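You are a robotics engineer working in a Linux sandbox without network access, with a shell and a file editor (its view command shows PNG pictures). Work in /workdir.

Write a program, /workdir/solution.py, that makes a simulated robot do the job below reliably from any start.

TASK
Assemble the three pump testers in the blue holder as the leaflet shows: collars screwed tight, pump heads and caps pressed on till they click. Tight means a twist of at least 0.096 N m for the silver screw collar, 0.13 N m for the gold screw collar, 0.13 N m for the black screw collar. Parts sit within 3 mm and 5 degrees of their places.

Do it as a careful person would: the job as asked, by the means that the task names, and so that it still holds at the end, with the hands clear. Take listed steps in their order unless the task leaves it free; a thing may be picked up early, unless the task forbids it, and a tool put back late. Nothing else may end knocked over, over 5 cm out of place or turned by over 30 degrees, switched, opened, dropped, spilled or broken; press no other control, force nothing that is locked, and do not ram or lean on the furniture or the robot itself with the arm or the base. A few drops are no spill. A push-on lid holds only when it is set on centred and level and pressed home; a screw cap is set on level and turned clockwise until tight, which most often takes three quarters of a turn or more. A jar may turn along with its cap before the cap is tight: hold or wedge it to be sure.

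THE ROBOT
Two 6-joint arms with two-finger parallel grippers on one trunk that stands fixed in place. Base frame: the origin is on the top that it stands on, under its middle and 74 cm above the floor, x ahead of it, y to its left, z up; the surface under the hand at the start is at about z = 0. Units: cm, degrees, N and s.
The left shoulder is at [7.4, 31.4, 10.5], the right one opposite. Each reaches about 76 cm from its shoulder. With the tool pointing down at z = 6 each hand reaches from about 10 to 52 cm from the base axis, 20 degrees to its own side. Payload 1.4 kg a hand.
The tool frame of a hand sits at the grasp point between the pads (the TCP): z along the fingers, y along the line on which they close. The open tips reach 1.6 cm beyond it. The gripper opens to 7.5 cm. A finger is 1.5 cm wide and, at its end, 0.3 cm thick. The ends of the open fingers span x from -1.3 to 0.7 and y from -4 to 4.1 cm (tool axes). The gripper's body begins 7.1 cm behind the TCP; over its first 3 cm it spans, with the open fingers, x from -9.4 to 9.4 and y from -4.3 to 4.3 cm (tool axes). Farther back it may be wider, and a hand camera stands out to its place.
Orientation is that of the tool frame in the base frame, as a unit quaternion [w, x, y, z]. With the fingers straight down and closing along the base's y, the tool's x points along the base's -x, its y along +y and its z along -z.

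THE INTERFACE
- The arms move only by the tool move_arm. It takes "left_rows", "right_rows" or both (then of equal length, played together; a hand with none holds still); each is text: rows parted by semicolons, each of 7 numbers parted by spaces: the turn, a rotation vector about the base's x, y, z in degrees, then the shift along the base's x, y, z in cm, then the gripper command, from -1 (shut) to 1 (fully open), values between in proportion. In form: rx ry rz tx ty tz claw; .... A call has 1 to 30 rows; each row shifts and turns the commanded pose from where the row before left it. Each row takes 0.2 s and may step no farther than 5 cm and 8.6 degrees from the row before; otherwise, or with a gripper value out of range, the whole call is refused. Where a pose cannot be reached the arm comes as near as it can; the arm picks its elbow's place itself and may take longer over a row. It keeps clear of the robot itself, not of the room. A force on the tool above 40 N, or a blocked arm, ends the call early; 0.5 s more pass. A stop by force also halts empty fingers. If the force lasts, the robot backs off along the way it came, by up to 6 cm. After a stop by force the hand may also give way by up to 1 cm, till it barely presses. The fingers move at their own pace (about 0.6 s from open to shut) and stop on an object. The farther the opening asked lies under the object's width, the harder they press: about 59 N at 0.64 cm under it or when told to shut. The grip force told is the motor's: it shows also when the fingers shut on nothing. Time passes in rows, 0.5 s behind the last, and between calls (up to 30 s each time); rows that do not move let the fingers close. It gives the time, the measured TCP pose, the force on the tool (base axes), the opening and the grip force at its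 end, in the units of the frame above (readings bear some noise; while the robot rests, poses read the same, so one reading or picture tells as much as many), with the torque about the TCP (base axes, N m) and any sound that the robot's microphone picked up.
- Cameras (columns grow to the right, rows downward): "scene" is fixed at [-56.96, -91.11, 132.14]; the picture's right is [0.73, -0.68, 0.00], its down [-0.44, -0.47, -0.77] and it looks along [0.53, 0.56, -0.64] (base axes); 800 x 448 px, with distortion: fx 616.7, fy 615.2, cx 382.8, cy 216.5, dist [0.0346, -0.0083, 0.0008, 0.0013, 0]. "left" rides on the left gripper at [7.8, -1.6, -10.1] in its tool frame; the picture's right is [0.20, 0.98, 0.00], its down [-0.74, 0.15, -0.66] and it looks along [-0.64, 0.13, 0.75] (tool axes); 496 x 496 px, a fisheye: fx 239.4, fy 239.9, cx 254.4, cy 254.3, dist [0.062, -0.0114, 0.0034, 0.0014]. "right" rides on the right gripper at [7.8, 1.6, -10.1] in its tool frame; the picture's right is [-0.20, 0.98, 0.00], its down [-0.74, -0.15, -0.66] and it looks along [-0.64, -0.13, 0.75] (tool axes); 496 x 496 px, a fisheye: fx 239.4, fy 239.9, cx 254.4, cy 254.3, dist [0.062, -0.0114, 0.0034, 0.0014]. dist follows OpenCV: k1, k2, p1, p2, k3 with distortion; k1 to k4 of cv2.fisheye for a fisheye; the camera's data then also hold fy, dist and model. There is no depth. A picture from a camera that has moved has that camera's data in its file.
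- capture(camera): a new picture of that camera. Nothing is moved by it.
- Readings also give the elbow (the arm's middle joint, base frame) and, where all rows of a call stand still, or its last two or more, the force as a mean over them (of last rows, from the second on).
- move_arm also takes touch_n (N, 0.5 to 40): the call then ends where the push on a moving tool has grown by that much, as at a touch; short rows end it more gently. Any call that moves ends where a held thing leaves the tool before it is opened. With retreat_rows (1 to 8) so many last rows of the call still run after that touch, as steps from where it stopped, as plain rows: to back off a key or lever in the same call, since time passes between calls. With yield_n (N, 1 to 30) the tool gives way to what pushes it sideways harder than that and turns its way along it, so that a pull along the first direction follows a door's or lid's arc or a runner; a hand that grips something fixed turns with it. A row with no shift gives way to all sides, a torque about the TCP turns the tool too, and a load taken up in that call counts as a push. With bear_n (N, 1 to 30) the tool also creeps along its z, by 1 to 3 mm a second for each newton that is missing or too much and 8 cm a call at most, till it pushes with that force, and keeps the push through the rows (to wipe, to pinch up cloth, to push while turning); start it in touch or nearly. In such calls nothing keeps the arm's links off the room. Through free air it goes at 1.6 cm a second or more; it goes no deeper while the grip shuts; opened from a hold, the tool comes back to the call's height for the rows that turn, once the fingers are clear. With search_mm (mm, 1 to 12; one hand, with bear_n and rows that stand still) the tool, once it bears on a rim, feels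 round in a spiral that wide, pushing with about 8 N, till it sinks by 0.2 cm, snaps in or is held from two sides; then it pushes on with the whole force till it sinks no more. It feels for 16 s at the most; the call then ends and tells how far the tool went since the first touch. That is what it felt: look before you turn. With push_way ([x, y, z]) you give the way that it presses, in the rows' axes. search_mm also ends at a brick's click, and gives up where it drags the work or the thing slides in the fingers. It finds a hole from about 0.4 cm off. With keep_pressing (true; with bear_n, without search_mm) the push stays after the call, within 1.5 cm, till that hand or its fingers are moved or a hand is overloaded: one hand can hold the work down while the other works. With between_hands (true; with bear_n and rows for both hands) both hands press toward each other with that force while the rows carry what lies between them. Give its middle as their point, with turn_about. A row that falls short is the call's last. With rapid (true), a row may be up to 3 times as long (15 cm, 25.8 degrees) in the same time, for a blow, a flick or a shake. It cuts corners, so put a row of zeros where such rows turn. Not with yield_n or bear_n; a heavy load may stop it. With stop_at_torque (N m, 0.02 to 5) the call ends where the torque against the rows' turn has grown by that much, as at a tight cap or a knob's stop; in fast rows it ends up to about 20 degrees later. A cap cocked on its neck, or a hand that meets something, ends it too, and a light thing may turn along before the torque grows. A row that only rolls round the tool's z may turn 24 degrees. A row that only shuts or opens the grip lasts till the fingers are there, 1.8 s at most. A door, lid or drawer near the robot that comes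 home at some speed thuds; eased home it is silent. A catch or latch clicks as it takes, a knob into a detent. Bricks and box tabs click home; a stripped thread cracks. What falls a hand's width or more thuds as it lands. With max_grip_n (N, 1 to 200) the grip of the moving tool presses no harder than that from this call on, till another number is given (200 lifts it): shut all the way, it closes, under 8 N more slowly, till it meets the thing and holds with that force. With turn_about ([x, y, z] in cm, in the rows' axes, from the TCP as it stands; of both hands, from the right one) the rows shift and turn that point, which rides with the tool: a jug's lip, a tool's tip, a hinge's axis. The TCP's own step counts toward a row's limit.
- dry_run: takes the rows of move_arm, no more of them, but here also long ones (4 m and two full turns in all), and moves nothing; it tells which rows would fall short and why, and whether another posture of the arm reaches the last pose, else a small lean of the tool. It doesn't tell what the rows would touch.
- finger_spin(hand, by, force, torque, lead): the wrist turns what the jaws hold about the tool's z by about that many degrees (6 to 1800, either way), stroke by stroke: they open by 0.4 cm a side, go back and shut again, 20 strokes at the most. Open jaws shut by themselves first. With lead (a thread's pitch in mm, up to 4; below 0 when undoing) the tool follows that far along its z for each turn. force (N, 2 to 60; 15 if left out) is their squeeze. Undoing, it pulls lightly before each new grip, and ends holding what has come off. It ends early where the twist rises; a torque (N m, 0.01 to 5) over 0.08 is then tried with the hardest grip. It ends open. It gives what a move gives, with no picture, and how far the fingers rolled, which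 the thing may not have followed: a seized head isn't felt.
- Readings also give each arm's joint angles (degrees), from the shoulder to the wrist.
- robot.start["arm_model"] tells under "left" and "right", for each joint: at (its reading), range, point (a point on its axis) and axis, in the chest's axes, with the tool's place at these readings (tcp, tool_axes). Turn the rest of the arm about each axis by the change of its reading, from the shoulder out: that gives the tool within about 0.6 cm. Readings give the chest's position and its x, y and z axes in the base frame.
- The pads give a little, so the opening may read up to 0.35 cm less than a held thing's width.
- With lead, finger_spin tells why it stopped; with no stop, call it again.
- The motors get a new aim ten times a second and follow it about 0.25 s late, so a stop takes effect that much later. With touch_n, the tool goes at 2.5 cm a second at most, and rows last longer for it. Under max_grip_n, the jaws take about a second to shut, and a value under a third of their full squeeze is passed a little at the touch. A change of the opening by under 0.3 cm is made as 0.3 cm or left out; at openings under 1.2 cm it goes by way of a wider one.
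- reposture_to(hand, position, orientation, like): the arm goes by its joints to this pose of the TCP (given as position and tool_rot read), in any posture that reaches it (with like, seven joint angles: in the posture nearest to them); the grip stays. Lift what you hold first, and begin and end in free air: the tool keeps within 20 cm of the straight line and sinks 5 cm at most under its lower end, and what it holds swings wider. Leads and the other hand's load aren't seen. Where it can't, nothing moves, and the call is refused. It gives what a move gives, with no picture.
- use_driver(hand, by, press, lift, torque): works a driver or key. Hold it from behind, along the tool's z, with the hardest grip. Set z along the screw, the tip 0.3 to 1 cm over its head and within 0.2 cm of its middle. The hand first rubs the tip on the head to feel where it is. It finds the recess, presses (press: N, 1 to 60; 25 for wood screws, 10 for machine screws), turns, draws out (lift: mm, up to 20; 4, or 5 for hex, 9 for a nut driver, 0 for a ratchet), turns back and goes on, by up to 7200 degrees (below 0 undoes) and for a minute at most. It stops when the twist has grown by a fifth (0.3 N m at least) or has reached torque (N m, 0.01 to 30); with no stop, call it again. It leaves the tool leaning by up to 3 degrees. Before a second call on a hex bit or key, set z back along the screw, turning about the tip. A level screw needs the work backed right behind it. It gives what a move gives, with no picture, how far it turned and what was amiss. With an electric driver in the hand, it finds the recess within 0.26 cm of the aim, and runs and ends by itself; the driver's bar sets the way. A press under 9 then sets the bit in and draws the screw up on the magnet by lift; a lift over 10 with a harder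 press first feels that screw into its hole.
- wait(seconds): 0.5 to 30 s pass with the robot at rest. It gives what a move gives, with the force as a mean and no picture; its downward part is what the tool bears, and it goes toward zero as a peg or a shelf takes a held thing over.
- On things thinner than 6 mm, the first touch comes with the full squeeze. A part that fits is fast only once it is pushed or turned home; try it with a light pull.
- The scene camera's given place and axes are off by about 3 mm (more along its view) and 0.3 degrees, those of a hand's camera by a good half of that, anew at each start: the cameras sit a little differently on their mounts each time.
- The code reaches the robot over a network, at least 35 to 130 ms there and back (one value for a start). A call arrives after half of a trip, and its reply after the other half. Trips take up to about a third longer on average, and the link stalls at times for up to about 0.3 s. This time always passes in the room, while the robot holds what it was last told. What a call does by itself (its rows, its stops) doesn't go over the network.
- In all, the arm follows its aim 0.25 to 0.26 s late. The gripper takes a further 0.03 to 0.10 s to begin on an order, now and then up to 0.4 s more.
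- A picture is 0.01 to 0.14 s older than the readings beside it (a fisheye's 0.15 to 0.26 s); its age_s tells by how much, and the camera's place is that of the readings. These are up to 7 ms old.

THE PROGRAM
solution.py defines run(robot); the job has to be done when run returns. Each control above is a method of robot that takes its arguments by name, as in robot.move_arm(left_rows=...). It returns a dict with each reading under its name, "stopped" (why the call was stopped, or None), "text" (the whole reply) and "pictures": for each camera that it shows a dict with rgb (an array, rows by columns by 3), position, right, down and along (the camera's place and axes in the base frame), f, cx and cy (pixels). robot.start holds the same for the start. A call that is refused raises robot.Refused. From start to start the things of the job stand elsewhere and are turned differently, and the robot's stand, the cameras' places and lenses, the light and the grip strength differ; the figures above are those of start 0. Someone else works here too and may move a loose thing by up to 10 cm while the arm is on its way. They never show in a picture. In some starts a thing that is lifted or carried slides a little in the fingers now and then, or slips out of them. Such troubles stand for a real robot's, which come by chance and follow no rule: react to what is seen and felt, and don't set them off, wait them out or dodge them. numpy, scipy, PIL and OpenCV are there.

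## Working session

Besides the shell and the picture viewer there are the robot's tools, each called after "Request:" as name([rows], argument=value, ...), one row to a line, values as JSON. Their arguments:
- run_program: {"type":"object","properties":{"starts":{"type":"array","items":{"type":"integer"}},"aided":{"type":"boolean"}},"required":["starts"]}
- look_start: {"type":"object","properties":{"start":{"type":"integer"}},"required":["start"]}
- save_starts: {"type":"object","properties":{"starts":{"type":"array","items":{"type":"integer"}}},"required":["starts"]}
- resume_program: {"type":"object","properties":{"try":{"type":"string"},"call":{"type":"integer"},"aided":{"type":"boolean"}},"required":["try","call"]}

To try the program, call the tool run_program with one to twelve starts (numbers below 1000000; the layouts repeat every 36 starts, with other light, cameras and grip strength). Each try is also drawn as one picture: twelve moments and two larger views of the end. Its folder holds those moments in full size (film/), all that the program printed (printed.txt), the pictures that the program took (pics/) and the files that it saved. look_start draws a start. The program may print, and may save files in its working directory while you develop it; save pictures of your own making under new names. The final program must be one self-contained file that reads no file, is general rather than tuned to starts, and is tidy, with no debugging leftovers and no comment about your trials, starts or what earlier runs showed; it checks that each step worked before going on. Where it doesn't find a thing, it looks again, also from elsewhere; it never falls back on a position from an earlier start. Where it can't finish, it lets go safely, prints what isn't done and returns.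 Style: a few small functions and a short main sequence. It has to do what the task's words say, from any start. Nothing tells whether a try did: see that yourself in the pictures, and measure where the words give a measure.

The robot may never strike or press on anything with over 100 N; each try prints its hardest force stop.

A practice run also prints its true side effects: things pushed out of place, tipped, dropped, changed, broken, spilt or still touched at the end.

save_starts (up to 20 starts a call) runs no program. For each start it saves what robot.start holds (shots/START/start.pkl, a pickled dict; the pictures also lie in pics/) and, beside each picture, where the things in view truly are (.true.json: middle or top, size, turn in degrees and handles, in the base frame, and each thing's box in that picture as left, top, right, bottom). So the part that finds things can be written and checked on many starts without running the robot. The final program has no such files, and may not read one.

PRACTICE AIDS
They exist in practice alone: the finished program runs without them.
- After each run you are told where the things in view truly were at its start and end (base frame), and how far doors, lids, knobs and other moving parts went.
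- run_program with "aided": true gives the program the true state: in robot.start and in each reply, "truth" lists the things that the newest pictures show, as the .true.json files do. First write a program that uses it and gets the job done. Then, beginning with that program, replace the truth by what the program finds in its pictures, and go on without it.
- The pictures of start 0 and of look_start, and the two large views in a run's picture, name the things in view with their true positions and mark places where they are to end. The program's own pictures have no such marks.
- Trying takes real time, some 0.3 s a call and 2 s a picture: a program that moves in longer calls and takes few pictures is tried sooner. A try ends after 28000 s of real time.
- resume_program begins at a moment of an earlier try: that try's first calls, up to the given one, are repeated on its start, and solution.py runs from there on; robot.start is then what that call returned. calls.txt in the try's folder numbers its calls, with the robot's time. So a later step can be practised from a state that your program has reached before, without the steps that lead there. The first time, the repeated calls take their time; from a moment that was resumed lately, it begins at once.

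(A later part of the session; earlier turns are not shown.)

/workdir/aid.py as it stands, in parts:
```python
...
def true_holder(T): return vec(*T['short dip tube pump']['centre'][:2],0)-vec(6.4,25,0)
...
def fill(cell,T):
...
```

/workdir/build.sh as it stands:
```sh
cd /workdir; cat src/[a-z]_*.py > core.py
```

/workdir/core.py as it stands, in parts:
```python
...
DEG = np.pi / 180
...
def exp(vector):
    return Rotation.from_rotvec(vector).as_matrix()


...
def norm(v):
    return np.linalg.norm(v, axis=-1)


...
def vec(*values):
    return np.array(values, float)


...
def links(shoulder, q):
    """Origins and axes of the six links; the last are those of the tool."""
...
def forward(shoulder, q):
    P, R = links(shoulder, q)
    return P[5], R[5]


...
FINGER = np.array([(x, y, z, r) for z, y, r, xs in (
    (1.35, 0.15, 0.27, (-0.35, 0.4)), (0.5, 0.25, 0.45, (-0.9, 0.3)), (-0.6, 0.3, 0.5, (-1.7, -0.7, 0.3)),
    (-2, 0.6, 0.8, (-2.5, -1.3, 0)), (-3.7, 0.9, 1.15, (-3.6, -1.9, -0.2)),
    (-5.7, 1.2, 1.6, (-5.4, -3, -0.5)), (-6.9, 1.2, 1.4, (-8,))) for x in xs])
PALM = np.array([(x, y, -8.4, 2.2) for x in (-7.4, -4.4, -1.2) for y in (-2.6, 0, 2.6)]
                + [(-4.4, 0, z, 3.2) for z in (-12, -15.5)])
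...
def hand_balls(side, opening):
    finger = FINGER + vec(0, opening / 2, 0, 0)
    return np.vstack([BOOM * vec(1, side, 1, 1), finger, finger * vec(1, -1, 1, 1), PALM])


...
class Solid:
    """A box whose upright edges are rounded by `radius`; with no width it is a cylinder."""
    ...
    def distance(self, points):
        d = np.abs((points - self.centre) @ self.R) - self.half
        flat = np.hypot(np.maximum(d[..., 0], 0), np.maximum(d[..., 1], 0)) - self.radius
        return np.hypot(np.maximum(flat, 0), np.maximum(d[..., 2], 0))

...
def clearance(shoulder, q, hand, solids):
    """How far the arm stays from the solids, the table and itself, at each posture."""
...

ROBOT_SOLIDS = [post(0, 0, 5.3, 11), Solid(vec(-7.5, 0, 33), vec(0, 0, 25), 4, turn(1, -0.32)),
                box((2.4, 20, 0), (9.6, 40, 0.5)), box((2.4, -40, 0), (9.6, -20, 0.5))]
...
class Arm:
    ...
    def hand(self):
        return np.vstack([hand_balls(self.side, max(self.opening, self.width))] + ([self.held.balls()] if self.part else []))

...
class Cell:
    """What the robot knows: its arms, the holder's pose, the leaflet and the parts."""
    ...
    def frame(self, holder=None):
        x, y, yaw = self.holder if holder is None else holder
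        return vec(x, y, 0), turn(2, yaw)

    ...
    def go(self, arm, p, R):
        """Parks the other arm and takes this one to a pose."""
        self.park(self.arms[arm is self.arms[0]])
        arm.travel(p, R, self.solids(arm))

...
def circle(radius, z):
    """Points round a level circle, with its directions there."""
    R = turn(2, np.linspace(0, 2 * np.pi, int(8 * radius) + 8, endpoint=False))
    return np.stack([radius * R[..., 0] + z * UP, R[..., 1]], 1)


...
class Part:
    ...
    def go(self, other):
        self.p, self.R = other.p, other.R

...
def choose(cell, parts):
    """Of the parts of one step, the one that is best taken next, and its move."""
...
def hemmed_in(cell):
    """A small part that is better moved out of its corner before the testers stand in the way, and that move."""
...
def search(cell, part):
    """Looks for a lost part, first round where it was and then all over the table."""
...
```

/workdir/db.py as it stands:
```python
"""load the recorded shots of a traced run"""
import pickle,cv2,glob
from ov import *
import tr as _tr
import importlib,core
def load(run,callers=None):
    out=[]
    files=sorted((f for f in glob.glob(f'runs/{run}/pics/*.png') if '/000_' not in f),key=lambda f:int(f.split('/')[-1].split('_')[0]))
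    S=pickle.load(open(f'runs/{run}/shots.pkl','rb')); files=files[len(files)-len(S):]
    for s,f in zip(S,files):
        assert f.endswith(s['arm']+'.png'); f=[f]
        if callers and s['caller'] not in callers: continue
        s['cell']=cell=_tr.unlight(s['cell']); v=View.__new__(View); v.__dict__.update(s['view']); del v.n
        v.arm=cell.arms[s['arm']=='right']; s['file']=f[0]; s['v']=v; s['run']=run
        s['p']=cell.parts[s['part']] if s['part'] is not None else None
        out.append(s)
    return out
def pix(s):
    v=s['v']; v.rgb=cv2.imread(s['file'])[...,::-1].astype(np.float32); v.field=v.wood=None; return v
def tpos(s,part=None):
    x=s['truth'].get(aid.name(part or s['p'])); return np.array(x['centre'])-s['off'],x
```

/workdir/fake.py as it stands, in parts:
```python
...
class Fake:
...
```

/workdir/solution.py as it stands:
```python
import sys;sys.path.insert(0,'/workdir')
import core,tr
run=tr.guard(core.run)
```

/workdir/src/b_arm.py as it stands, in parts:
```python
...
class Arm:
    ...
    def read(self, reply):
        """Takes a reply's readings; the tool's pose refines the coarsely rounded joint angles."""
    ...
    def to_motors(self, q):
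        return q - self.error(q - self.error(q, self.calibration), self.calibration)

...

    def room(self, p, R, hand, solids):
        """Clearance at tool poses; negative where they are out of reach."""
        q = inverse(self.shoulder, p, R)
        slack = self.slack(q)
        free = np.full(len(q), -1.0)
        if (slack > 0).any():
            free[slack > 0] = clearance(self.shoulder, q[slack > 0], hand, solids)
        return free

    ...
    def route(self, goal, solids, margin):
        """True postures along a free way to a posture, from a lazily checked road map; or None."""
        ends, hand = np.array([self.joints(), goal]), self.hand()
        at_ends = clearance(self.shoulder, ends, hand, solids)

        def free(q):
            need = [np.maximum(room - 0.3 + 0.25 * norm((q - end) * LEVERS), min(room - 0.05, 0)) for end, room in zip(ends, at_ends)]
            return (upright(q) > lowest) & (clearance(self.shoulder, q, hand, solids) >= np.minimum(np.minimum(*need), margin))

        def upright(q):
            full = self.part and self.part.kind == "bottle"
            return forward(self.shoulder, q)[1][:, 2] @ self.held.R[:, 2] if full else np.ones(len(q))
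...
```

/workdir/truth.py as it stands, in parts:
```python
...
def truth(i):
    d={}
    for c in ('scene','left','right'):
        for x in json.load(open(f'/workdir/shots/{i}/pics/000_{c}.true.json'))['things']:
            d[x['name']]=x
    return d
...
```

```bash
cd /workdir && cat runs/026_start8/solution.py; python3 -c "
import pickle,collections,re
o=pickle.load(open('runs/026_start8/exp.pkl','rb'))
c=collections.Counter(re.sub(r'[-\d\.]+','#',x[2]) for x in o)
for k,v in c.most_common(8): print(v,k)
"; python3 k6.py
```

```text
import sys;sys.path.insert(0,'/workdir')
from core import *
import pickle
def run(robot):
    cell=Cell(robot); A=cell.arms; out=[]
    for arm in A: arm.opening=3; arm.swing(arm.aim - vec(0, 28, 0, 0, 0, 0) * DEG)
    for arm in A: arm.swing(parked(arm))
    rng=np.random.default_rng(1); arm=A[0]; hand=hand_balls(1,3); N=60000
    r,b,z,yaw,tilt=rng.uniform((5.5,-1.9,0.8,-2,-0.7),(15,1.9,9,2,1.0),(N,5)).T
    p=np.c_[r*np.cos(b),r*np.sin(b),z]+vec(6,30,0); R=attitude(b+yaw,tilt); q=inverse(arm.nominal,p,R)
    ok=(arm.slack(q)>0); p,R,q=p[ok],R[ok],q[ok]
    c=clearance(arm.nominal,q,hand,[]); ok=(c>-1)&(c<3.5); p,R,q,c=p[ok],R[ok],q[ok],c[ok]; print(len(p))
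    for k in range(min(len(p),700)):
        P,RR=forward(arm.nominal,np.array([arm.aim,(arm.aim+q[k])/2,q[k]-vec(0,0.2,0,0,0,0),q[k]]))
        steps=np.c_[log(RR[1:]@RR[:-1].transpose(0,2,1))/DEG,np.diff(P,axis=0)]
        t=robot.dry_run(left_rows=';'.join(' '.join('%.4f'%v for v in (*s,-0.2)) for s in steps))['text']
        out.append((q[k],c[k],t))
    pickle.dump(out,open('exp.pkl','wb'))
290 every row is in reach
163 left hand would fall short: row #, # (row #: the arm would meet the robot's body; short by # cm and # degrees; no clear posture reaches the last pose from here; it does with the tool turned by [#, #, #] degrees about the base axes)
151 left hand would fall short: row #, # (row #: the arm would meet the robot's body; short by # cm and # degrees; no clear posture reaches the last pose from here)
39 left hand would fall short: row # (row #: the arm would meet the robot's body; short by # cm and # degrees; no clear posture reaches the last pose from here; it does with the tool turned by [#, #, #] degrees about the base axes)
26 left hand would fall short: row # (row #: the arm would meet the robot's body; short by # cm and # degrees; no clear posture reaches the last pose from here)
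13 left hand would fall short: row #, # (row #: the arm would meet the robot's body; short by # cm and # degrees; another posture of the arm reaches the last pose)
10 left hand would fall short: row #, #, # (row #: the arm would meet the robot's body; short by # cm and # degrees; no clear posture reaches the last pose from here)
6 left hand would fall short: row #, #, # (row #: the arm would meet the robot's body; short by # cm and # degrees; no clear posture reaches the last pose from here; it does with the tool turned by [#, #, #] degrees about the base axes)
-1.0 75 70
-0.5 104 88
0.0 88 70
0.5 88 56
1.0 84 39
1.5 81 31
2.0 60 19
2.5 48 8
3.0 72 14
col ok pct [-0.9 -0.   0.9  2.5] bad pct [-0.6  0.6  2.9  5.8]
upperwrist ok pct [ 6.4  7.3  8.4 11.4] bad pct [ 7.5 10.  12.2 14.9]
upperboom ok pct [-2.2 -1.7 -0.8  5.4] bad pct [-1.5  4.2  9.6 13.8]
upperfinger ok pct [3.8 4.5 5.6 8. ] bad pct [ 4.8  7.3  9.6 12.3]
upperpalm ok pct [3.1 3.9 4.8 6.8] bad pct [ 3.9  5.8  8.2 11.3]
forewrist ok pct [-5.2 -5.2 -5.2 -5.2] bad pct [-5.2 -5.2 -5.2 -5.2]
foreboom ok pct [6.  6.3 6.8 8.1] bad pct [ 6.9  7.9 10.2 11.1]
forefinger ok pct [ 9.5 10.5 11.8 13.4] bad pct [11.7 13.5 14.2 14.6]
forepalm ok pct [2.  2.1 2.3 2.9] bad pct [2.4 2.9 3.3 3.7]
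colwrist ok pct [ 6.7  7.9  9.6 12.6] bad pct [ 7.8 10.6 15.1 21.7]
colboom ok pct [-0.9  0.2  1.6  5.3] bad pct [ 0.1  3.7  6.9 11.2]
colfinger ok pct [-0.1  0.6  1.6  3.4] bad pct [-0.3  1.4  4.5  8.5]
colpalm ok pct [-0.1  1.   1.6  3.4] bad pct [-0.2  1.5  6.  12. ]
col upperwrist upperboom upperfinger upperpalm forewrist foreboom forefinger forepalm colwrist colboom colfinger colpalm
[ 2.9 13.6 -1.   8.1  7.9 -5.2  7.2 13.6  2.6 18.1  4.5  2.9  8.2] [ 12.6 129.7  75.1  92.8  -3.7]
[ 1.9 10.1  1.8  7.2  5.9 -5.2  7.5 13.9  3.  11.6  2.1  1.9  2.3] [-19.7 144.4  67.   81.3  36. ]
[ 4.3 10.7  5.7  9.3  7.9 -5.2  7.7 14.1  3.2 13.5  6.3  4.3  4.9] [ -6.3 142.2  61.3 103.  -35.9]
[ 1.4  8.1  7.5  8.   6.  -5.2  7.6 13.7  3.   8.6  5.2  1.8  1.4] [-32.3 150.8  66.2  76.2  71.1]
[ 1.2  8.2  9.   7.5  5.8 -5.2 10.7 10.8  2.6  8.   4.7  2.   1.2] [-32.8 150.4  70.9 131.1 102.8]
[ 1.6 12.4 -1.5  9.1  8.2 -5.2  7.7 14.   3.  15.4  1.6  5.9  6.1] [-19.2 135.8  66.2  89.   19.4]
[ 1.1  9.6  3.2  6.4  5.  -5.2  7.2 13.6  2.9 10.6  3.6  1.1  1.3] [-21.9 145.8  69.6  77.4  42. ]
[ 1.7  7.4  6.2  9.6  7.5 -5.2  9.2 13.9  3.5  8.9  2.3  2.3  1.7] [-41.  153.1  56.   80.  -39.6]
[ 2.3  7.7  6.3  9.4  7.3 -5.2  7.5 14.   3.3  9.4  5.   2.7  2.3] [-17.2 152.1  58.   70.7  55.4]
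[ 3.  13.9  0.5  6.9  6.9 -5.2  6.9 13.3  2.4 17.9  6.2  3.   7.8] [  9.2 128.2  79.   96.7  -9. ]
[ 0.9 10.4  1.7  6.1  4.9 -5.2  7.6 13.7  2.8 11.   1.7  0.9  0.9] [-33.5 143.4  71.   89.2  38.5]
[ 1.1  7.9  7.4  8.6  6.6 -5.2  8.5 13.8  3.2  8.8  4.1  1.6  1.1] [-33.3 151.4  62.6  88.4  66.3]
[ 3.8  8.2 11.6 11.3  8.3 -5.2 10.8 12.7  3.4  9.9  7.7  4.5  3.8] [-30.7 150.6  55.1  64.8 -78.6]
[ 2.3 11.3  1.9  8.6  7.4 -5.2  7.5 13.9  3.1 14.7  3.9  2.3  4.7] [  4.2 140.3  65.2 102.6 -21. ]
[ 3.7 12.3  0.6  7.2  6.5 -5.2  7.1 13.5  2.8 15.4  4.2  3.7  5.4] [ -0.1 136.   71.7  75.4  25.8]
[ 1.7  7.  10.  10.2  7.1 -5.2 10.7 12.4  3.3  8.2  5.2  2.6  1.7] [-39.3 154.4  57.2  62.3 -73.8]
[ 1.   9.9  2.7  6.9  5.6 -5.2  7.3 13.8  2.9 11.8  3.8  1.   2.1] [ -9.4 144.8  68.2 102.8 -26.7]
[ 3.1 13.1 -0.4  7.9  7.5 -5.2  7.3 13.7  2.7 17.1  4.1  3.1  7.3] [  5.  131.9  73.2  95.2  -8.9]
[ 1.   8.   5.8  8.4  6.5 -5.2  8.7 14.   3.3  9.1  2.6  1.3  1. ] [-37.8 151.2  60.8  84.9 -41. ]
[ 3.   9.2 13.1  8.3  6.9 -5.2 10.4 12.8  3.1 10.5 10.1  3.5  3. ] [ -27.4  147.2   64.7   77.1 -109.4]
[ 1.1 10.7  2.2  6.4  5.3 -5.2  7.1 13.5  2.8 12.7  4.3  1.1  2.6] [ -4.4 142.5  70.9 103.9 -23.5]
[ 1.1 10.3  1.3  6.8  5.6 -5.2  7.8 13.8  2.9 11.2  1.1  1.5  1.5] [-34.8 143.7  69.   89.1 -24.3]
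[ 2.1  8.   9.6  9.5  7.  -5.2  9.2 13.5  3.2  8.9  6.2  2.6  2.1] [-33.7 151.3  62.4  91.8  87.8]
[ 2.2  8.4 10.9  9.2  7.2 -5.2 10.1 12.9  3.1  9.3  7.2  2.7  2.2] [-34.  149.8  63.9  75.8 -88.8]
[ 2.   9.1  3.5  9.4  7.6 -5.2  8.2 14.4  3.4 11.2  2.   2.9  3.1] [-19.8 147.6  58.6  84.5  40.9]
[ 0.8 10.8  7.   5.4  4.3 -5.2  7.6 13.5  2.6 11.2  6.4  0.8  0.9] [-31.8 142.   74.4  95.4 -48.7]
[ 1.2 10.   9.1  6.9  5.4 -5.2  9.1 12.6  2.7 10.   6.6  1.6  1.2] [-38.  144.6  73.7  97.2  92.2]
[ 1.1 11.3  1.   6.4  5.5 -5.2  7.9 13.4  2.8 12.3  1.1  1.6  1.9] [-42.2 140.2  71.4  98.2  37.2]
```

```bash
cd /workdir && cat > k7.py <<'E'
from core import *
import pickle,re,collections
from scipy.optimize import minimize
np.set_printoptions(precision=1,suppress=True,linewidth=200)
o=pickle.load(open('runs/026_start8/exp.pkl','rb'))
q=np.array([x[0] for x in o]); bad=np.array(['every row' not in x[2] and ('row 3' not in x[2][:36] or True) for x in o])
rows=[re.search(r'short: row ([\d, ]+)',x[2]) for x in o]
bad=np.array([bool(r) and '3' in r.group(1) for r in rows]); print(bad.sum(), collections.Counter(r.group(1) if r else '' for r in rows))
sh=vec(0,0,10.5); hand=hand_balls(1,3)
P,R=links(sh,q); C=P[5][:,None]+hand[:,:3]@R[5].transpose(0,2,1); rad=hand[:,3]
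grp=np.r_[[0]*4,[1]*(2*len(FINGER)),[2]*len(PALM)]
L1=np.einsum('nbi,nij->nbj',C-P[0][:,None],R[0]); L2=np.einsum('nbi,nij->nbj',C-P[1][:,None],R[1])
def capsule(X,a,b):
    d=b-a; t=np.clip((X-a)@d/(d@d+1e-9),0,1); return norm(X-a-t[...,None]*d)
def dist(x):
    g=np.r_[0,x[:2]][grp]+rad
    out=[(capsule(L1,x[2:5],x[5:8])-x[8]-g).min(1),(capsule(L2,x[9:12],x[12:15])-x[15]-g).min(1),(capsule(L1,x[16:19],x[19:22])-x[22]-g).min(1)]
    return np.array(out)
def loss(x,s): d=dist(x).min(0); return np.log1p(np.exp(np.clip(np.where(bad,d,-d)/s,-30,30))).sum()+0.01*((x-x0)**2).sum()
x0=np.r_[0,0, 0,0,-10, 0,0,0,5, 0,0,3,0,0,26,4, 2,-2,0,2,2,0,4.]
for seed in range(3):
    x=x0+np.random.default_rng(seed).normal(0,0.7,len(x0))
    for s in (0.6,0.25): x=minimize(loss,x,args=(s,),method='L-BFGS-B',options=dict(maxiter=60)).x
    D=dist(x); d=D.min(0); print(x[:2],x[2:9],x[9:16],x[16:],'err',((d<0)!=bad).sum(),'maxbad',np.sort(d[bad])[-5:],np.bincount(D.argmin(0)[bad]))
E
time python3 k7.py
```

```text
410 Counter({'2, 3 ': 327, '': 290, '3 ': 66, '1, 2, 3 ': 17})
[-0.3  0.3] [ -0.3  -0.3 -10.4  -1.    0.4   0.4   3.9] [-5.3  1.9  5.1 -6.  -5.2 24.2  8.1] [ 5.4 -0.4 -2.1  3.6 -0.9  1.8  2.9] err 129 maxbad [1.7 2.1 2.2 2.2 3.1] [  0 101 309]
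[-0.   0.1] [  8.5  -8.3 -13.   -5.3  -1.9  -4.2   2.8] [-5.3  2.8  5.8 -5.7 -9.7 23.3  7.9] [ 3.3 -0.3 -1.   0.7  2.7 -1.8  4.3] err 133 maxbad [1.9 1.9 2.1 2.2 3. ] [ 14 115 281]
[-1.2 -0.7] [-0.6 -3.1 -8.9  4.  -0.4  1.1  3.9] [-4.8  2.4  4.  -5.7 -5.7 25.8  7.5] [11.7 -0.3 -3.9  1.9  4.6 -2.1  0.7] err 117 maxbad [1.4 1.5 2.1 2.2 2.3] [224  97  89]
real	1m3.048s
user	1m23.396s
sys	0m11.680s
```

```bash
cd /workdir && cat > k8.py <<'E'
from core import *
import pickle,re,collections
np.set_printoptions(precision=1,suppress=True,linewidth=200)
o=pickle.load(open('runs/026_start8/exp.pkl','rb'))
q=np.array([x[0] for x in o]); c=np.array([x[1] for x in o])
rows=[re.search(r'short: row ([\d, ]+)',x[2]) for x in o]
bad=np.array([bool(r) and '3' in r.group(1) for r in rows])
short=np.array([float(re.search(r'short by ([\d.]+)',x[2]).group(1)) if b else 0 for x,b in zip(o,bad)])
sh=vec(6,30,10.5); p,R=forward(sh,q)
im=np.full((900,1350,3),255,np.uint8)
def plot(k,x,y,name):
    ox,oy=(k%3)*450,(k//3)*450
    X=(x-x.min())/np.ptp(x)*400+25+ox; Y=425-(y-y.min())/np.ptp(y)*400+oy
    for a,b,f in zip(X,Y,bad): cv2.circle(im,(int(a),int(b)),3,(0,0,255) if f else (0,160,0),-1)
    cv2.putText(im,f'{name} x {x.min():.0f}..{x.max():.0f} y {y.min():.0f}..{y.max():.0f}',(ox+5,oy+15),0,0.5,(0,0,0))
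plot(0,p[:,0],p[:,1],'tcp xy'); plot(1,norm((p-sh)[:,:2]),p[:,2],'r z'); plot(2,q[:,0]/DEG,c,'q1 c'); plot(3,q[:,1]/DEG,q[:,2]/DEG,'q2 q3'); plot(4,q[:,3]/DEG,q[:,2]/DEG,'q4 q3'); plot(5,q[:,5]/DEG,c,'q6 c')
cv2.imwrite('v/a.png',im)
print(np.percentile(short[bad],[0,10,50,90,100]))
E
python3 k8.py
```

```text
[ 0.3  0.8  2.6  9.7 18.1]
```

View /workdir/v/a.png

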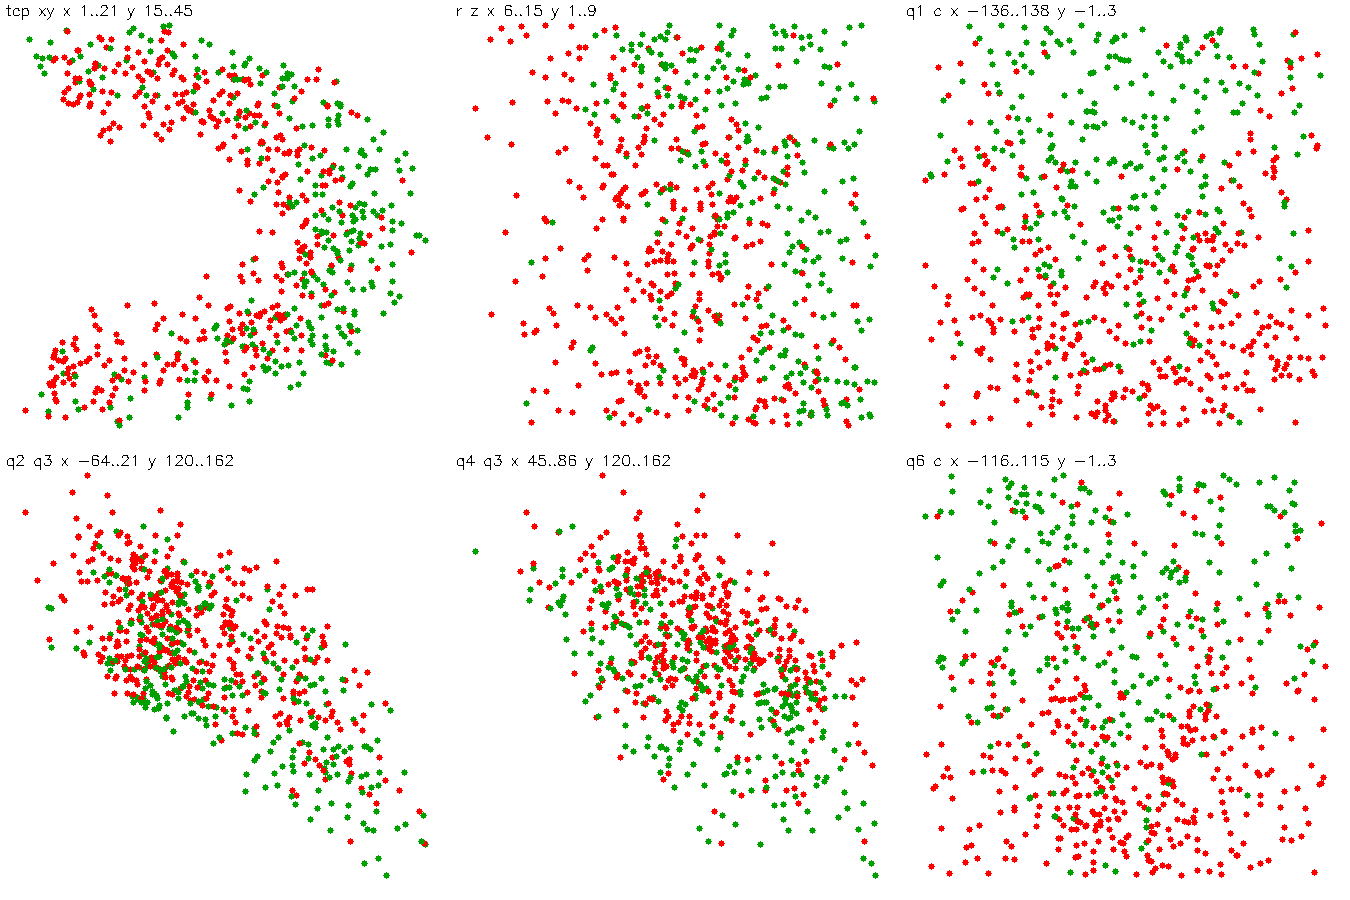

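```bash
cd /workdir && cat > k7.py <<'E'
from core import *
import pickle,re,collections
from scipy.optimize import minimize
np.set_printoptions(precision=1,suppress=True,linewidth=200)
o=pickle.load(open('runs/026_start8/exp.pkl','rb'))
q=np.array([x[0] for x in o])
rows=[re.search(r'short: row ([\d, ]+)',x[2]) for x in o]
bad=np.array([bool(r) and '3' in r.group(1) for r in rows])
sh=vec(0,0,10.5); hand=hand_balls(1,3)
P,R=links(sh,q); C=P[5][:,None]+hand[:,:3]@R[5].transpose(0,2,1); rad=hand[:,3]
grp=np.r_[[0]*4,[1]*(2*len(FINGER)),[2]*len(PALM)]
L1=np.einsum('nbi,nij->nbj',C-P[0][:,None],R[0]); L2=np.einsum('nbi,nij->nbj',C-P[1][:,None],R[1])
def capsule(X,a,b):
    d=b-a; t=np.clip((X-a)@d/(d@d+1e-9),0,1); return norm(X-a-t[...,None]*d)
def boxd(X,c,h): return norm(np.maximum(np.abs(X-c)-h,0))
def dist(x):
    g=np.r_[0,x[:2]][grp]+rad
    out=[(boxd(C,vec(x[2],0,0),x[3:6])-x[6]-g).min(1),(capsule(L2,x[7:10],x[10:13])-x[13]-g).min(1),(capsule(L1,x[14:17],x[17:20])-x[20]-g).min(1)]
    return np.array(out)
def loss(x,s): d=dist(x).min(0); return np.log1p(np.exp(np.clip(np.where(bad,d,-d)/s,-30,30))).sum()+0.02*((x-x0)**2).sum()
x0=np.r_[0,0, 0,3,9,4,1.5, 0,0,3,0,0,26,4, 2,-2,0,2,2,0,4.]
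for seed in range(3):
    x=x0+np.random.default_rng(seed).normal(0,0.7,len(x0))
    for s in (0.6,0.25): x=minimize(loss,x,args=(s,),method='L-BFGS-B',options=dict(maxiter=60)).x
    D=dist(x); d=D.min(0); print(x[:2],x[2:7],x[7:14],x[14:],'err',((d<0)!=bad).sum(),'maxbad',np.sort(d[bad])[-5:],np.bincount(D.argmin(0)[bad]))
E
time python3 k7.py
```

```text
[ 0.2 -0.4] [-0.3  0.9  8.5  3.2  3. ] [ 0.7  3.2  2.8 -4.2  1.1 24.4  2.4] [ 1.7 -0.1 -0.8 -1.9  0.6  4.5  5.1] err 48 maxbad [0.7 0.7 0.9 1.6 1.7] [187  22 201]
[ 0.1 -0.1] [-0.3  0.8  8.5  3.2  3.1] [ 0.4  3.2  2.9 -4.8  0.7 25.4  2.7] [ 1.3 -0.3  0.2  0.4  1.3 -2.   5.3] err 46 maxbad [0.7 0.9 1.5 1.6 1.7] [185  41 184]
[ 0.3 -0.4] [-0.2  1.   8.6  3.5  2.6] [-1.7  1.1  3.4 -8.9 -1.6 24.6  5.4] [ 1.9 -0.2 -0.7 -0.2  2.8 -1.4  4.8] err 42 maxbad [0.7 0.7 0.7 0.9 1.3] [183  60 167]
real	0m50.311s
user	1m16.573s
sys	0m7.337s
```

```bash
cd /workdir && cat fake.py truth.py aid.py | head -150; ls cells | head -50 | tr '\n' ' '; cat z10.py | head -40
```

```text
"""kinematic stand-in robot for offline checks of the planning code"""
import numpy as np, copy
from core import *
from truth import start
class Fake:
    class Refused(Exception): pass
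    def __init__(s,i):
        s.start=start(i); s.q={}; s.clock=0; s.w={'left':7.5,'right':7.5}; s.rows=0
        for n in SIDE: s.q[n]=Arm(s,n).motors
        s.path={n:[] for n in SIDE}
    def reply(s):
        r=dict(stopped=None,text='',clock=round(s.clock,1))
        for n,side in SIDE.items():
            q=s.q[n].copy(); p,R=forward(vec(6,30*side,10.5),q)
            if side>0: q=(q-vec(0,0,0,0,np.pi,0))*vec(-1,1,1,1,-1,-1)
            r.update({n+'_position':p,n+'_width':s.w[n],n+'_contact_force':[0,0,0],n+'_moment':[0,0,0],n+'_joint angles':np.insert(q/DEG,2,0)})
        return r
    def move_arm(s,**k):
        for n,side in SIDE.items():
            if n+'_rows' in k:
                p,R=forward(vec(6,30*side,10.5),s.q[n])
                for row in k[n+'_rows'].split(';'):
                    v=np.array(row.split(),float); assert norm(v[:3])<=8.6 and norm(v[3:6])<=5,v
                    p=p+v[3:6]; R=exp(v[:3]*DEG)@R; s.clock+=0.2; s.w[n]=(v[6]+1)*3.75
                    s.q[n]=inverse(vec(6,30*side,10.5),p,R); s.path[n].append(s.q[n])
        s.clock+=0.6
        return s.reply()
    def wait(s,seconds): s.clock+=seconds; return s.reply()
    def capture(s,camera): return dict(pictures=s.start['pictures'])
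import json,pickle
def truth(i):
    d={}
    for c in ('scene','left','right'):
        for x in json.load(open(f'/workdir/shots/{i}/pics/000_{c}.true.json'))['things']:
            d[x['name']]=x
    return d
def start(i): return pickle.load(open(f'/workdir/shots/{i}/start.pkl','rb'))
from core import *
NAMES={}
for t in TESTERS:
    NAMES.update({('bottle',t):f'{t.bottle} tester bottle',('pump',t):f'{t.pump} dip tube pump',('collar',t):f'{t.colour} screw collar',('head',t):f'{t.colour} pump head',('cap',t):f'{t.colour} rimmed cap'})
def name(part): return NAMES[part.kind,part.tester]
def true_holder(T): return vec(*T['short dip tube pump']['centre'][:2],0)-vec(6.4,25,0)
def regauge(cell,T):
    h=true_holder(T); d=h[:2]-cell.holder[:2]
    cell.holder[:2]+=d
    for a in cell.arms: a.calibration[22:24]+=d
    for v in cell.views: v.R,v.t=v.arm.camera(v.motors,v.arm.calibration)
def set_part(part,x,capyaw=None):
    c=np.array(x['centre'],float); part.R=turn(2,x['yaw']*DEG); part.p=vec(c[0],c[1],0)
    if part.kind=='pump': part.p[2]=RACK_TOP
    if part.kind=='bottle': part.R=part.R@turn(2,np.pi/2)
    if part.kind=='cap':
        part.R=turn(2,x['yaw']*DEG if capyaw is None else capyaw)@turn(1,np.pi/2); part.p=vec(c[0],c[1],part.sections()[0][0])-2.5*part.R[:,2]
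def fill(cell,T):
    cell.parts=[Part(k,t) for k in KINDS for t in TESTERS]
    for p in cell.parts:
        if name(p) in T: set_part(p,T[name(p)])
    if 'tester leaflet' in T:
        x=T['tester leaflet']; yaw=(x['yaw']+90)*DEG
        cell.leaflet=vec(x['centre'][0]-9.6*np.cos(yaw),x['centre'][1]-9.6*np.sin(yaw),yaw)
    cell.unexplored=[]
0.pkl 1.pkl 101.pkl 13.pkl 15.pkl 19.pkl 2.pkl 20.pkl 25.pkl 3.pkl 31.pkl 32.pkl 33.pkl 4.pkl 6.pkl 7.pkl 8.pkl from db import *
import core
data=[]
for run in ('017_start8','017_start19'):
  for s in load(run,('approach','pick','carry')):
    part=s['p']
    if part.kind!='bottle': continue
    v=pix(s); v.t=v.t-0.25*UP; T,x=tpos(s); data.append((s,v,part.moved(np.r_[T-part.middle,0,0,0])))
print(len(data))
def score(show=False):
    tot=[]
    for s,v,g in data:
        R=v.arm.pose()[1]; al=unit(np.cross(UP,R[:,1]))
        a,sa=fit(g,v,[np.r_[0.4*al,0,0,0],np.r_[0.3*R[:,1],0,0,0],6*DEG*MOTIONS[5]],(9,7,5))
        ray=unit(v.t-a.middle); up=np.cross(ray,R[:,1])
        b,sb=fit(a,v,[np.r_[0.6*ray,0,0,0],np.r_[0.1*up,0,0,0],np.r_[0.08*R[:,1],0,0,0]],(9,5,5))
        tot.append((sa,sb,(g.middle-a.middle)@al,(g.middle-b.middle)@al,(g.middle-b.middle)[2]))
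    t=np.array(tot); return np.r_[t.mean(0),t[:,2:].std(0)].round(3).tolist()
for nh in (1.7,1.6,1.5,1.4,1.3):
    core.NECK_HEIGHT=nh; print(nh,score())
```

```bash
cd /workdir && cat > k7.py <<'E'
from core import *
import pickle,re,collections
from scipy.optimize import minimize
np.set_printoptions(precision=1,suppress=True,linewidth=200)
o=pickle.load(open('runs/026_start8/exp.pkl','rb'))
q=np.array([x[0] for x in o])
rows=[re.search(r'short: row ([\d, ]+)',x[2]) for x in o]
bad=np.array([bool(r) and '3' in r.group(1) for r in rows])
sh=vec(0,0,10.5); hand=hand_balls(1,3)
P,R=links(sh,q); C=P[5][:,None]+hand[:,:3]@R[5].transpose(0,2,1); rad=hand[:,3]
grp=np.r_[[0]*4,[1]*(2*len(FINGER)),[2]*len(PALM)]
L1=np.einsum('nbi,nij->nbj',C-P[0][:,None],R[0]); L2=np.einsum('nbi,nij->nbj',C-P[1][:,None],R[1])
def boxd(X,c,h): return norm(np.maximum(np.abs(X-c)-h,0))
def dist(x):
    g=np.r_[0,x[:2]][grp]+rad
    out=[(boxd(C,vec(x[2],0,0),x[3:6])-x[6]-g).min(1),(boxd(L2,x[7:10],x[10:13])-x[13]-g).min(1),(boxd(L1,x[14:17],x[17:20])-x[20]-g).min(1)]
    return np.array(out)
def loss(x,s): d=dist(x).min(0); return np.log1p(np.exp(np.clip(np.where(bad,d,-d)/s,-30,30))).sum()+0.03*((x-x0)**2).sum()
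x0=np.r_[0,0, 0,2,9,4,2, 0,0,13,2,2,13,2, 1.5,0,-0.5,2,2,2,2.]
for seed in range(2):
    x=x0+np.random.default_rng(seed).normal(0,0.5,len(x0))
    for s in (0.5,0.2): x=minimize(loss,x,args=(s,),method='L-BFGS-B',options=dict(maxiter=60)).x
    D=dist(x); d=D.min(0); print(x[:2],x[2:7],x[7:14],x[14:],'err',((d<0)!=bad).sum(),'maxbad',np.sort(d[bad])[-8:],'minok',np.sort(d[~bad])[:8],np.bincount(D.argmin(0)[bad]))
E
time python3 k7.py
```

```text
[0.2 0. ] [-0.3  0.6  8.3  3.   3.3] [-2.3  1.2 11.6 -0.8  1.5 13.2  5.1] [ 1.  -0.3 -0.3  1.8  0.4  0.4  3.6] err 43 maxbad [0.5 0.5 0.5 0.6 0.7 1.  1.3 1.7] minok [-0.7 -0.7 -0.4 -0.3 -0.3 -0.3 -0.3 -0.3] [175  89 146]
[ 0.4 -0.8] [-0.3  0.8  8.5  3.2  2.8] [-2.2  1.1 12.1 -0.4  1.6 13.8  4.6] [ 0.7 -0.3 -0.9  1.3  0.3  0.1  4.4] err 48 maxbad [0.4 0.5 0.5 0.5 0.7 1.  1.3 1.8] minok [-0.7 -0.7 -0.5 -0.4 -0.4 -0.3 -0.3 -0.3] [178  90 142]
real	0m21.179s
user	0m38.499s
sys	0m0.036s
```

```bash
cd /workdir && cp -r src src_old4 && python3 - <<'E'
import re
s=open('src/a_base.py').read()
s=s.replace('''ROBOT_SOLIDS = [''','''# What an arm's controller keeps its hand out of: its foot, its shoulder and its upper arm, each in its own frame.
OWN_BODY = (Solid(vec(-0.3, 0, -10.5), vec(0.7, 8.4, 5.4), 3.1), Solid(vec(1, 0, -0.3), vec(1.8, 0.6, 3), 3.6),
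            Solid(vec(-2.3, 0, 11.6), vec(0, 2.7, 17), 4.3))


def own_room(motors, hand):
    P, R = links(np.zeros(3), motors)
    centres = P[5][:, None] + hand[:, :3] @ R[5].transpose(0, 2, 1)
    local = centres, centres @ R[0], (centres - P[1][:, None]) @ R[1]
    return np.min([(solid.distance(x) - hand[:, 3]).min(1) for solid, x in zip(OWN_BODY, local)], 0)


ROBOT_SOLIDS = [''')
open('src/a_base.py','w').write(s)
s=open('src/b_arm.py').read()
s=s.replace('''    def room(self, p, R, hand, solids):''','''    def clearance(self, q, hand, solids):
        return np.minimum(clearance(self.shoulder, q, hand, solids), 2 * own_room(self.to_motors(q), hand) - 1)

    def room(self, p, R, hand, solids):''')
s=s.replace("clearance(self.shoulder, q[slack > 0], hand, solids)","self.clearance(q[slack > 0], hand, solids)")
s=s.replace("at_ends = clearance(self.shoulder, ends, hand, solids)","at_ends = self.clearance(ends, hand, solids)")
s=s.replace("(clearance(self.shoulder, q, hand, solids) >= np","(self.clearance(q, hand, solids) >= np")
open('src/b_arm.py','w').write(s)
E
sh build.sh; cat > k9.py <<'E'
from core import *
import pickle,re
o=pickle.load(open('runs/026_start8/exp.pkl','rb'))
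q=np.array([x[0] for x in o])
rows=[re.search(r'short: row ([\d, ]+)',x[2]) for x in o]
bad=np.array([bool(r) and '3' in r.group(1) for r in rows])
d=own_room(q,hand_balls(1,3))
for lo in np.arange(-2,3,0.25): m=(d>=lo)&(d<lo+.25); print(lo,m.sum(),bad[m].sum())
E
python3 k9.py; grep -l "choose" *.py | head; 
```

```text
-2.0 13 13
-1.75 59 58
-1.5 34 33
-1.25 55 53
-1.0 66 63
-0.75 45 42
-0.5 87 71
-0.25 36 17
0.0 43 11
0.25 40 3
0.5 29 1
0.75 37 0
1.0 26 0
1.25 30 2
1.5 11 1
1.75 21 0
2.0 12 0
2.25 2 0
2.5 3 0
2.75 2 0
core.py
u11.py
```

```bash
cd /workdir && cat u11.py | head -40; cat > m1.py <<'E'
import sys,time
from core import *
import core,aid
from fake import Fake
from truth import truth
np.set_printoptions(precision=1,suppress=True,linewidth=200)
for i in map(int,sys.argv[1:]):
    r=Fake(i); cell=Cell(r); T=truth(i); h=aid.true_holder(T); cell.holder=vec(h[0],h[1],0); aid.fill(cell,T); cell.unknown_height=0
    if any(p.p is None for p in cell.parts): print(i,'missing',[str(p) for p in cell.parts if p.p is None]); cell.parts=[p for p in cell.parts if p.p is not None]
    out=[]; t=time.time()
    for n in range(30):
        left=[p for p in cell.parts if not p.done]
        if not left: break
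        try:
            early=hemmed_in(cell) if not any(p.done for p in cell.parts) else None
            part,m=early or choose(cell,[p for p in left if p.kind==left[0].kind])
        except Trouble as e: out.append(f'FAIL {e} {left[0].middle}'); left[0].done=True; continue
        if m.goal.on_table or m.score<0.5: out.append(f'{part}{" E" if early else ""} {m.arm.name} {m.score:.2f} at {part.middle}'+(f' -> {m.goal.middle}' if m.goal.on_table else ''))
        part.go(m.goal); part.done=not m.goal.on_table
    print(i,f'{time.time()-t:.0f}s',*out,sep='\n    ',flush=True)
E
(python3 m1.py 8 28 31 25 6 > o1.txt 2>&1 &) ; python3 m1.py 26 34 22 10 30 > o2.txt 2>&1; sleep 20; cat o1.txt o2.txt
```

```text
import time,core,sys,aid,os,dv
from fake import *
from truth import truth
for i in map(int,sys.argv[1:]):
    r=Fake(i); cell=Cell(r); T=dv.load(f'cells/{i}.pkl')[1] if os.path.exists(f'cells/{i}.pkl') else truth(i)
    if 'short dip tube pump' not in T: print(i,'no truth'); continue
    cell.holder=aid.true_holder(T); aid.fill(cell,T); t0=time.time(); line=[]
    s=''
    for k in range(5):
        h=hemmed_in(cell)
        if not h: break
        part,m=h; part.go(m.goal); s+=f' {part.tester.bottle[0]}{part.kind}{part.grasps().index(m.grasp)}{m.arm.name[0].upper()}{m.pitch/DEG:.0f}:{m.score:.2f}>'
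    line.append(s)
    for kind in KINDS:
        todo=[p for p in cell.parts if p.kind==kind and p.p is not None]; s=''
        for k in range(10):
            if not todo: break
            try: part,m=choose(cell,todo)
            except Trouble as e: s+=f' FAIL({todo[0].tester.bottle[0]})'; part=todo.pop(0); part.go(part.seated(cell)); continue
            part.go(m.goal); s+=f' {part.tester.bottle[0]}{part.grasps().index(m.grasp) or ""}{m.arm.name[0].upper()}{m.pitch/DEG:.0f}:{m.score:.2f}'
            if norm(part.p-part.seated(cell).p)<.1: todo.remove(part)
            else: s+='>'
        for p in cell.parts:
            if p.kind==kind: p.go(p.seated(cell))
        line.append(' '.join(w for w in s.split() if '>' in w or 'FAIL' in w or '-' in w or float(w.split(':')[1])<0.5))
    print(i,cell.holder[:2].round(),' |'.join(line),round(time.time()-t0),flush=True)
8
    7s
    serum head left 0.49 at [13.8 33.4  0.8]
28
    15s
    serum head left 0.42 at [14.1 32.3  0.8]
    serum cap left 0.39 at [27.2 29.3  1.4] -> [19.6 50.5  1.4]
31
    33s
    cleanser head E right 0.10 at [12.9 26.7  0.8] -> [17.9 -5.5  0.8]
    FAIL no way to take hold of the serum collar [34.3 -8.3  0.9]
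    FAIL no way to take hold of the cleanser collar [35.3 -2.9  0.9]
25
    38s
    serum collar right 0.07 at [ 44.4 -32.    0.9] -> [ 24.5 -13.3   0.9]
    foundation cap left 0.60 at [15.  44.   1.6] -> [19.8 54.1  1.6]
    cleanser cap left 0.55 at [11.5  0.4  1.7] -> [26.7 44.4  1.7]
6
    34s
    foundation bottle left 0.44 at [ 15.7 -29.5   4.6] -> [19.2 46.9  4.6]
    serum cap left 0.47 at [16.6  0.3  1.4] -> [17.4 51.4  1.4]
    cleanser cap left 0.17 at [33.   7.8  1.7] -> [ 18.9 -15.8   1.7]
26
    37s
    serum head right 0.20 at [11.4 23.7  0.8] -> [18.7  9.6  0.8]
    foundation cap left 0.60 at [20.3 20.6  1.6] -> [17.5 61.7  1.6]
    serum cap left 0.50 at [19.5 30.7  1.4] -> [18.9 55.1  1.4]
34
    7s
    cleanser head right 0.48 at [7.1 1.7 0.8]
22
    14s
    serum bottle right 0.58 at [ 7.9 -5.2  4.1] -> [16.6  4.1  4.1]
    serum cap left 0.48 at [19.  44.7  1.4]
10
    30s
    serum cap left 0.59 at [18.5 36.5  1.4] -> [17.3 43.2  1.4]
    cleanser cap right 0.27 at [24.   6.2  1.7] -> [ 17.6 -22.    1.7]
30 missing ['cleanser pump']
30
    28s
    cleanser head E left 0.47 at [38.1 10.2  0.8] -> [18.7 21.9  0.8]
    serum cap E left 0.54 at [37.1 22.8  1.4] -> [20.  49.5  1.4]
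    cleanser cap left 0.49 at [22.9 -3.8  1.7] -> [17.4 46.4  1.7]
```

```bash
cd /workdir && python3 u11.py 31 25 & cd /workdir; python3 -c "
from truth import *
for i in (31,25):
  for k,x in truth(i).items(): print(i,k,x['centre'],x['yaw'])
" | head -40; wait
```

```text
31 serum tester bottle [16.8, -20.3, 4.1] -163.0
31 short dip tube pump [38.0, 43.0, 8.5] -90.0
31 foundation tester bottle [15.4, 5.1, 4.6] -149.0
31 medium dip tube pump [38.0, 55.0, 8.0] -90.0
31 cleanser tester bottle [26.5, -0.4, 5.3] 115.0
31 long dip tube pump [38.0, 49.0, 7.3] -90.0
31 silver screw collar [34.3, -8.3, 0.9] -130.0
31 silver pump head [17.8, 32.5, 0.8] 70.0
31 silver rimmed cap [17.3, 16.5, 1.4] -56.0
31 gold screw collar [6.6, -7.1, 0.9] -112.0
31 gold pump head [36.2, 66.7, 0.8] 57.0
31 gold rimmed cap [22.7, 38.0, 1.6] -87.0
31 black screw collar [35.3, -2.9, 0.9] -85.0
31 black pump head [12.9, 26.7, 0.8] -108.0
31 black rimmed cap [23.9, 9.6, 1.8] 166.0
31 carton leaflet [50.6, 41.0, 13.3] 90.0
25 serum tester bottle [7.0, -6.5, 4.1] 8.0
25 short dip tube pump [38.0, 43.0, 8.5] -90.0
25 foundation tester bottle [31.7, -15.0, 4.6] 98.0
25 medium dip tube pump [38.0, 55.0, 8.0] -90.0
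25 cleanser tester bottle [24.3, -2.9, 5.3] 128.0
25 long dip tube pump [38.0, 49.0, 7.3] -90.0
25 silver screw collar [44.4, -32.0, 0.9] -144.0
25 silver pump head [11.9, 9.9, 0.8] -52.0
25 silver rimmed cap [23.0, 17.2, 1.4] 109.0
25 gold screw collar [26.3, -18.8, 0.9] -173.0
25 gold pump head [25.4, 38.9, 0.8] -33.0
25 gold rimmed cap [15.0, 44.0, 1.6] -160.0
25 black screw collar [21.1, -25.3, 0.9] 108.0
25 black pump head [14.2, 26.7, 0.8] 155.0
25 black rimmed cap [11.5, 0.4, 1.8] -153.0
25 carton leaflet [50.6, 41.0, 13.3] 90.0
31 [32. 18.]  |s1R25:0.02> s1R-15:0.01> s1R30:0.00> s1R-5:0.02> s1R-15:0.02> s1R25:0.00> s1R-5:0.02> s1R35:0.02> s1R40:0.02> s1R45:0.01> |sL20:0.10 |FAIL(s) FAIL(f) FAIL(c) |sL-15:0.05 FAIL(f) FAIL(c) |FAIL(s) FAIL(f) FAIL(c) 176
25 [32. 18.]  |FAIL(s) FAIL(f) FAIL(c) |sL20:0.10 |FAIL(s) FAIL(f) FAIL(c) |FAIL(s) FAIL(f) FAIL(c) |FAIL(s) FAIL(f) FAIL(c) 93
```

View /workdir/shots/31/pics/000_scene.png

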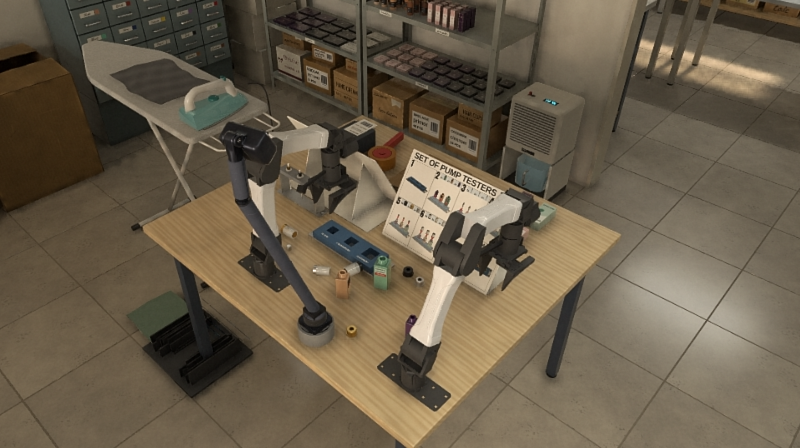

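```bash
cd /workdir && cat dv.py | head -60; python3 - <<'E'
import dv
from fake import Fake
d=dv.load('cells/31.pkl'); print(type(d),[type(x) for x in d]); print(d[1].keys())
print(d[0].leaflet,d[0].holder)
E
```

```text
"""dev helpers: spy on the robot, checkpoints"""
import pickle, io, time, os, numpy as np
class Spy:
    def __init__(s, robot):
        s.robot=robot; s.start=robot.start; s.Refused=robot.Refused; s.n=0; s.log=[]; s.truth={}; s.clock=0; s.say=print
        s.note(robot.start)
    def note(s,r):
        t=r.get('truth')
        if t:
            for x in (t['things'] if isinstance(t,dict) else t): s.truth[x['name']]=dict(x,n=s.n)
        if 'clock' in r: s.clock=r['clock']
    def __getattr__(s,name):
        if name.startswith('__'): raise AttributeError(name)
        f=getattr(s.robot,name)
        def call(**k):
            r=f(**k); s.n+=1; s.note(r)
            s.log.append(dict(n=s.n,name=name,args=k,r={a:b for a,b in r.items() if a!='pictures'}))
            if name!='capture':
                odd=[l for l in r['text'].split('\n') if l.strip() and not l.startswith(('left_','right_','chest','clock')) and 'joints allow' not in l]
                if odd or r['stopped']: s.say('  !!','|'.join(odd),'| stopped:',r['stopped'])
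            return r
        return call
class P(pickle.Pickler):
    def persistent_id(s,o): return 'robot' if isinstance(o,Spy) else None
    def reducer_override(s,o):
        if isinstance(o,np.ndarray) and o.dtype==np.float32 and o.ndim==3 and o.shape[2]==3 and o.shape[0]>400:
            import cv2
            return unpng,(cv2.imencode('.png',o.astype(np.uint8))[1].tobytes(),)
        return NotImplemented
def unpng(b):
    import cv2
    return cv2.imdecode(np.frombuffer(b,np.uint8),1).astype(np.float32)
def save(obj,path):
    with open(path,'wb') as f: P(f).dump(obj)
def load(path,robot=None):
    class U(pickle.Unpickler):
        def persistent_load(s,i): return robot
    with open(path,'rb') as f: return U(f).load()
def checkpoint(cell,name,**extra):
    r=cell.robot
    save(dict(cell=cell,n=r.n,truth=r.truth,**extra),f'ck_{name}.pkl')
    print(f'CHECKPOINT {name} call {r.n} clock {r.clock}',flush=True)
def restore(path,robot):
    d=load(path,robot); robot.n=d['n']; robot.truth=d['truth']; return d
def dump(robot): pickle.dump(robot.log,open('log.pkl','wb'))
<class 'tuple'> [<class 'core.Cell'>, <class 'dict'>]
dict_keys(['serum tester bottle', 'short dip tube pump', 'foundation tester bottle', 'medium dip tube pump', 'cleanser tester bottle', 'long dip tube pump', 'silver screw collar', 'silver pump head', 'silver rimmed cap', 'gold screw collar', 'gold pump head', 'gold rimmed cap', 'black screw collar', 'black pump head', 'black rimmed cap', 'carton leaflet', 'tester leaflet', 'eye cream box'])
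None [ 3.16000000e+01  1.80000000e+01 -5.50226483e-06]
```

```bash
cd /workdir && python3 - <<'E'
s=open('m1.py').read()
s=s.replace("T=truth(i);","T=truth(i); T.update(dv.load(f'cells/{i}.pkl')[1] if os.path.exists(f'cells/{i}.pkl') else {});").replace("import core,aid","import core,aid,dv,os")
s=s.replace("out=[];","out=[] if cell.leaflet is not None else ['no leaflet'];")
open('m1.py','w').write(s)
E
(python3 m1.py 31 25 0 1 2 3 4 5 7 9 11 12 13 14 15 > o1.txt 2>&1 &) ; python3 m1.py 16 17 18 19 20 21 23 24 27 29 32 33 35 > o2.txt 2>&1; sleep 30; cat o1.txt o2.txt
```

```text
31
    14s
    cleanser head E right 0.10 at [12.9 26.7  0.8] -> [ 25.2 -11.4   0.8]
25
    33s
    serum collar right 0.60 at [ 44.4 -32.    0.9] -> [ 22.7 -11.7   0.9]
    foundation cap left 0.60 at [15.  44.   1.6] -> [17.5 61.7  1.6]
    cleanser cap left 0.60 at [11.5  0.4  1.7] -> [18.2 54.1  1.7]
0
    23s
    foundation cap E left 0.23 at [37.5 29.1  1.6] -> [ 27.5 -17.4   1.6]
    cleanser cap left 0.40 at [38.  17.4  1.7] -> [ 18.8 -14.6   1.7]
1
    21s
    serum bottle right 0.60 at [ 39.6 -30.7   4.1] -> [25.7 -6.9  4.1]
    serum cap left 0.60 at [14.8 50.4  1.4] -> [21.9 51.7  1.4]
2
    14s
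    serum cap left 0.57 at [29.9 36.6  1.4] -> [17.9 11.8  1.4]
16 missing ['cleanser pump']
16
    23s
    cleanser cap E left 0.15 at [37.3 10.4  1.7] -> [18.9 36.6  1.7]
    foundation cap right 0.60 at [14.7  6.4  1.6] -> [ 25.1 -25.3   1.6]
17
    7s
    cleanser cap left 0.49 at [19.7  3.3  1.7]
18
    28s
    foundation cap left 0.60 at [29.9 46.6  1.6] -> [24.5 61.8  1.6]
    serum cap left 0.59 at [14.  41.4  1.4] -> [18.2 54.1  1.4]
19
    7s
20
    13s
    serum bottle right 0.60 at [ 25.5 -31.2   4.1] -> [ 17.1 -14.7   4.1]
Traceback (most recent call last):
  File "/workdir/m1.py", line 8, in <module>
    r=Fake(i); cell=Cell(r); T=truth(i); T.update(dv.load(f'cells/{i}.pkl')[1] if os.path.exists(f'cells/{i}.pkl') else {}); h=aid.true_holder(T); cell.holder=vec(h[0],h[1],0); aid.fill(cell,T); cell.unknown_height=0
                                                                                                                               ~~~~~~~~~~~~~~~^^^
  File "/workdir/aid.py", line 6, in true_holder
    def true_holder(T): return vec(*T['short dip tube pump']['centre'][:2],0)-vec(6.4,25,0)
                                    ~^^^^^^^^^^^^^^^^^^^^^^^
KeyError: 'short dip tube pump'
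```

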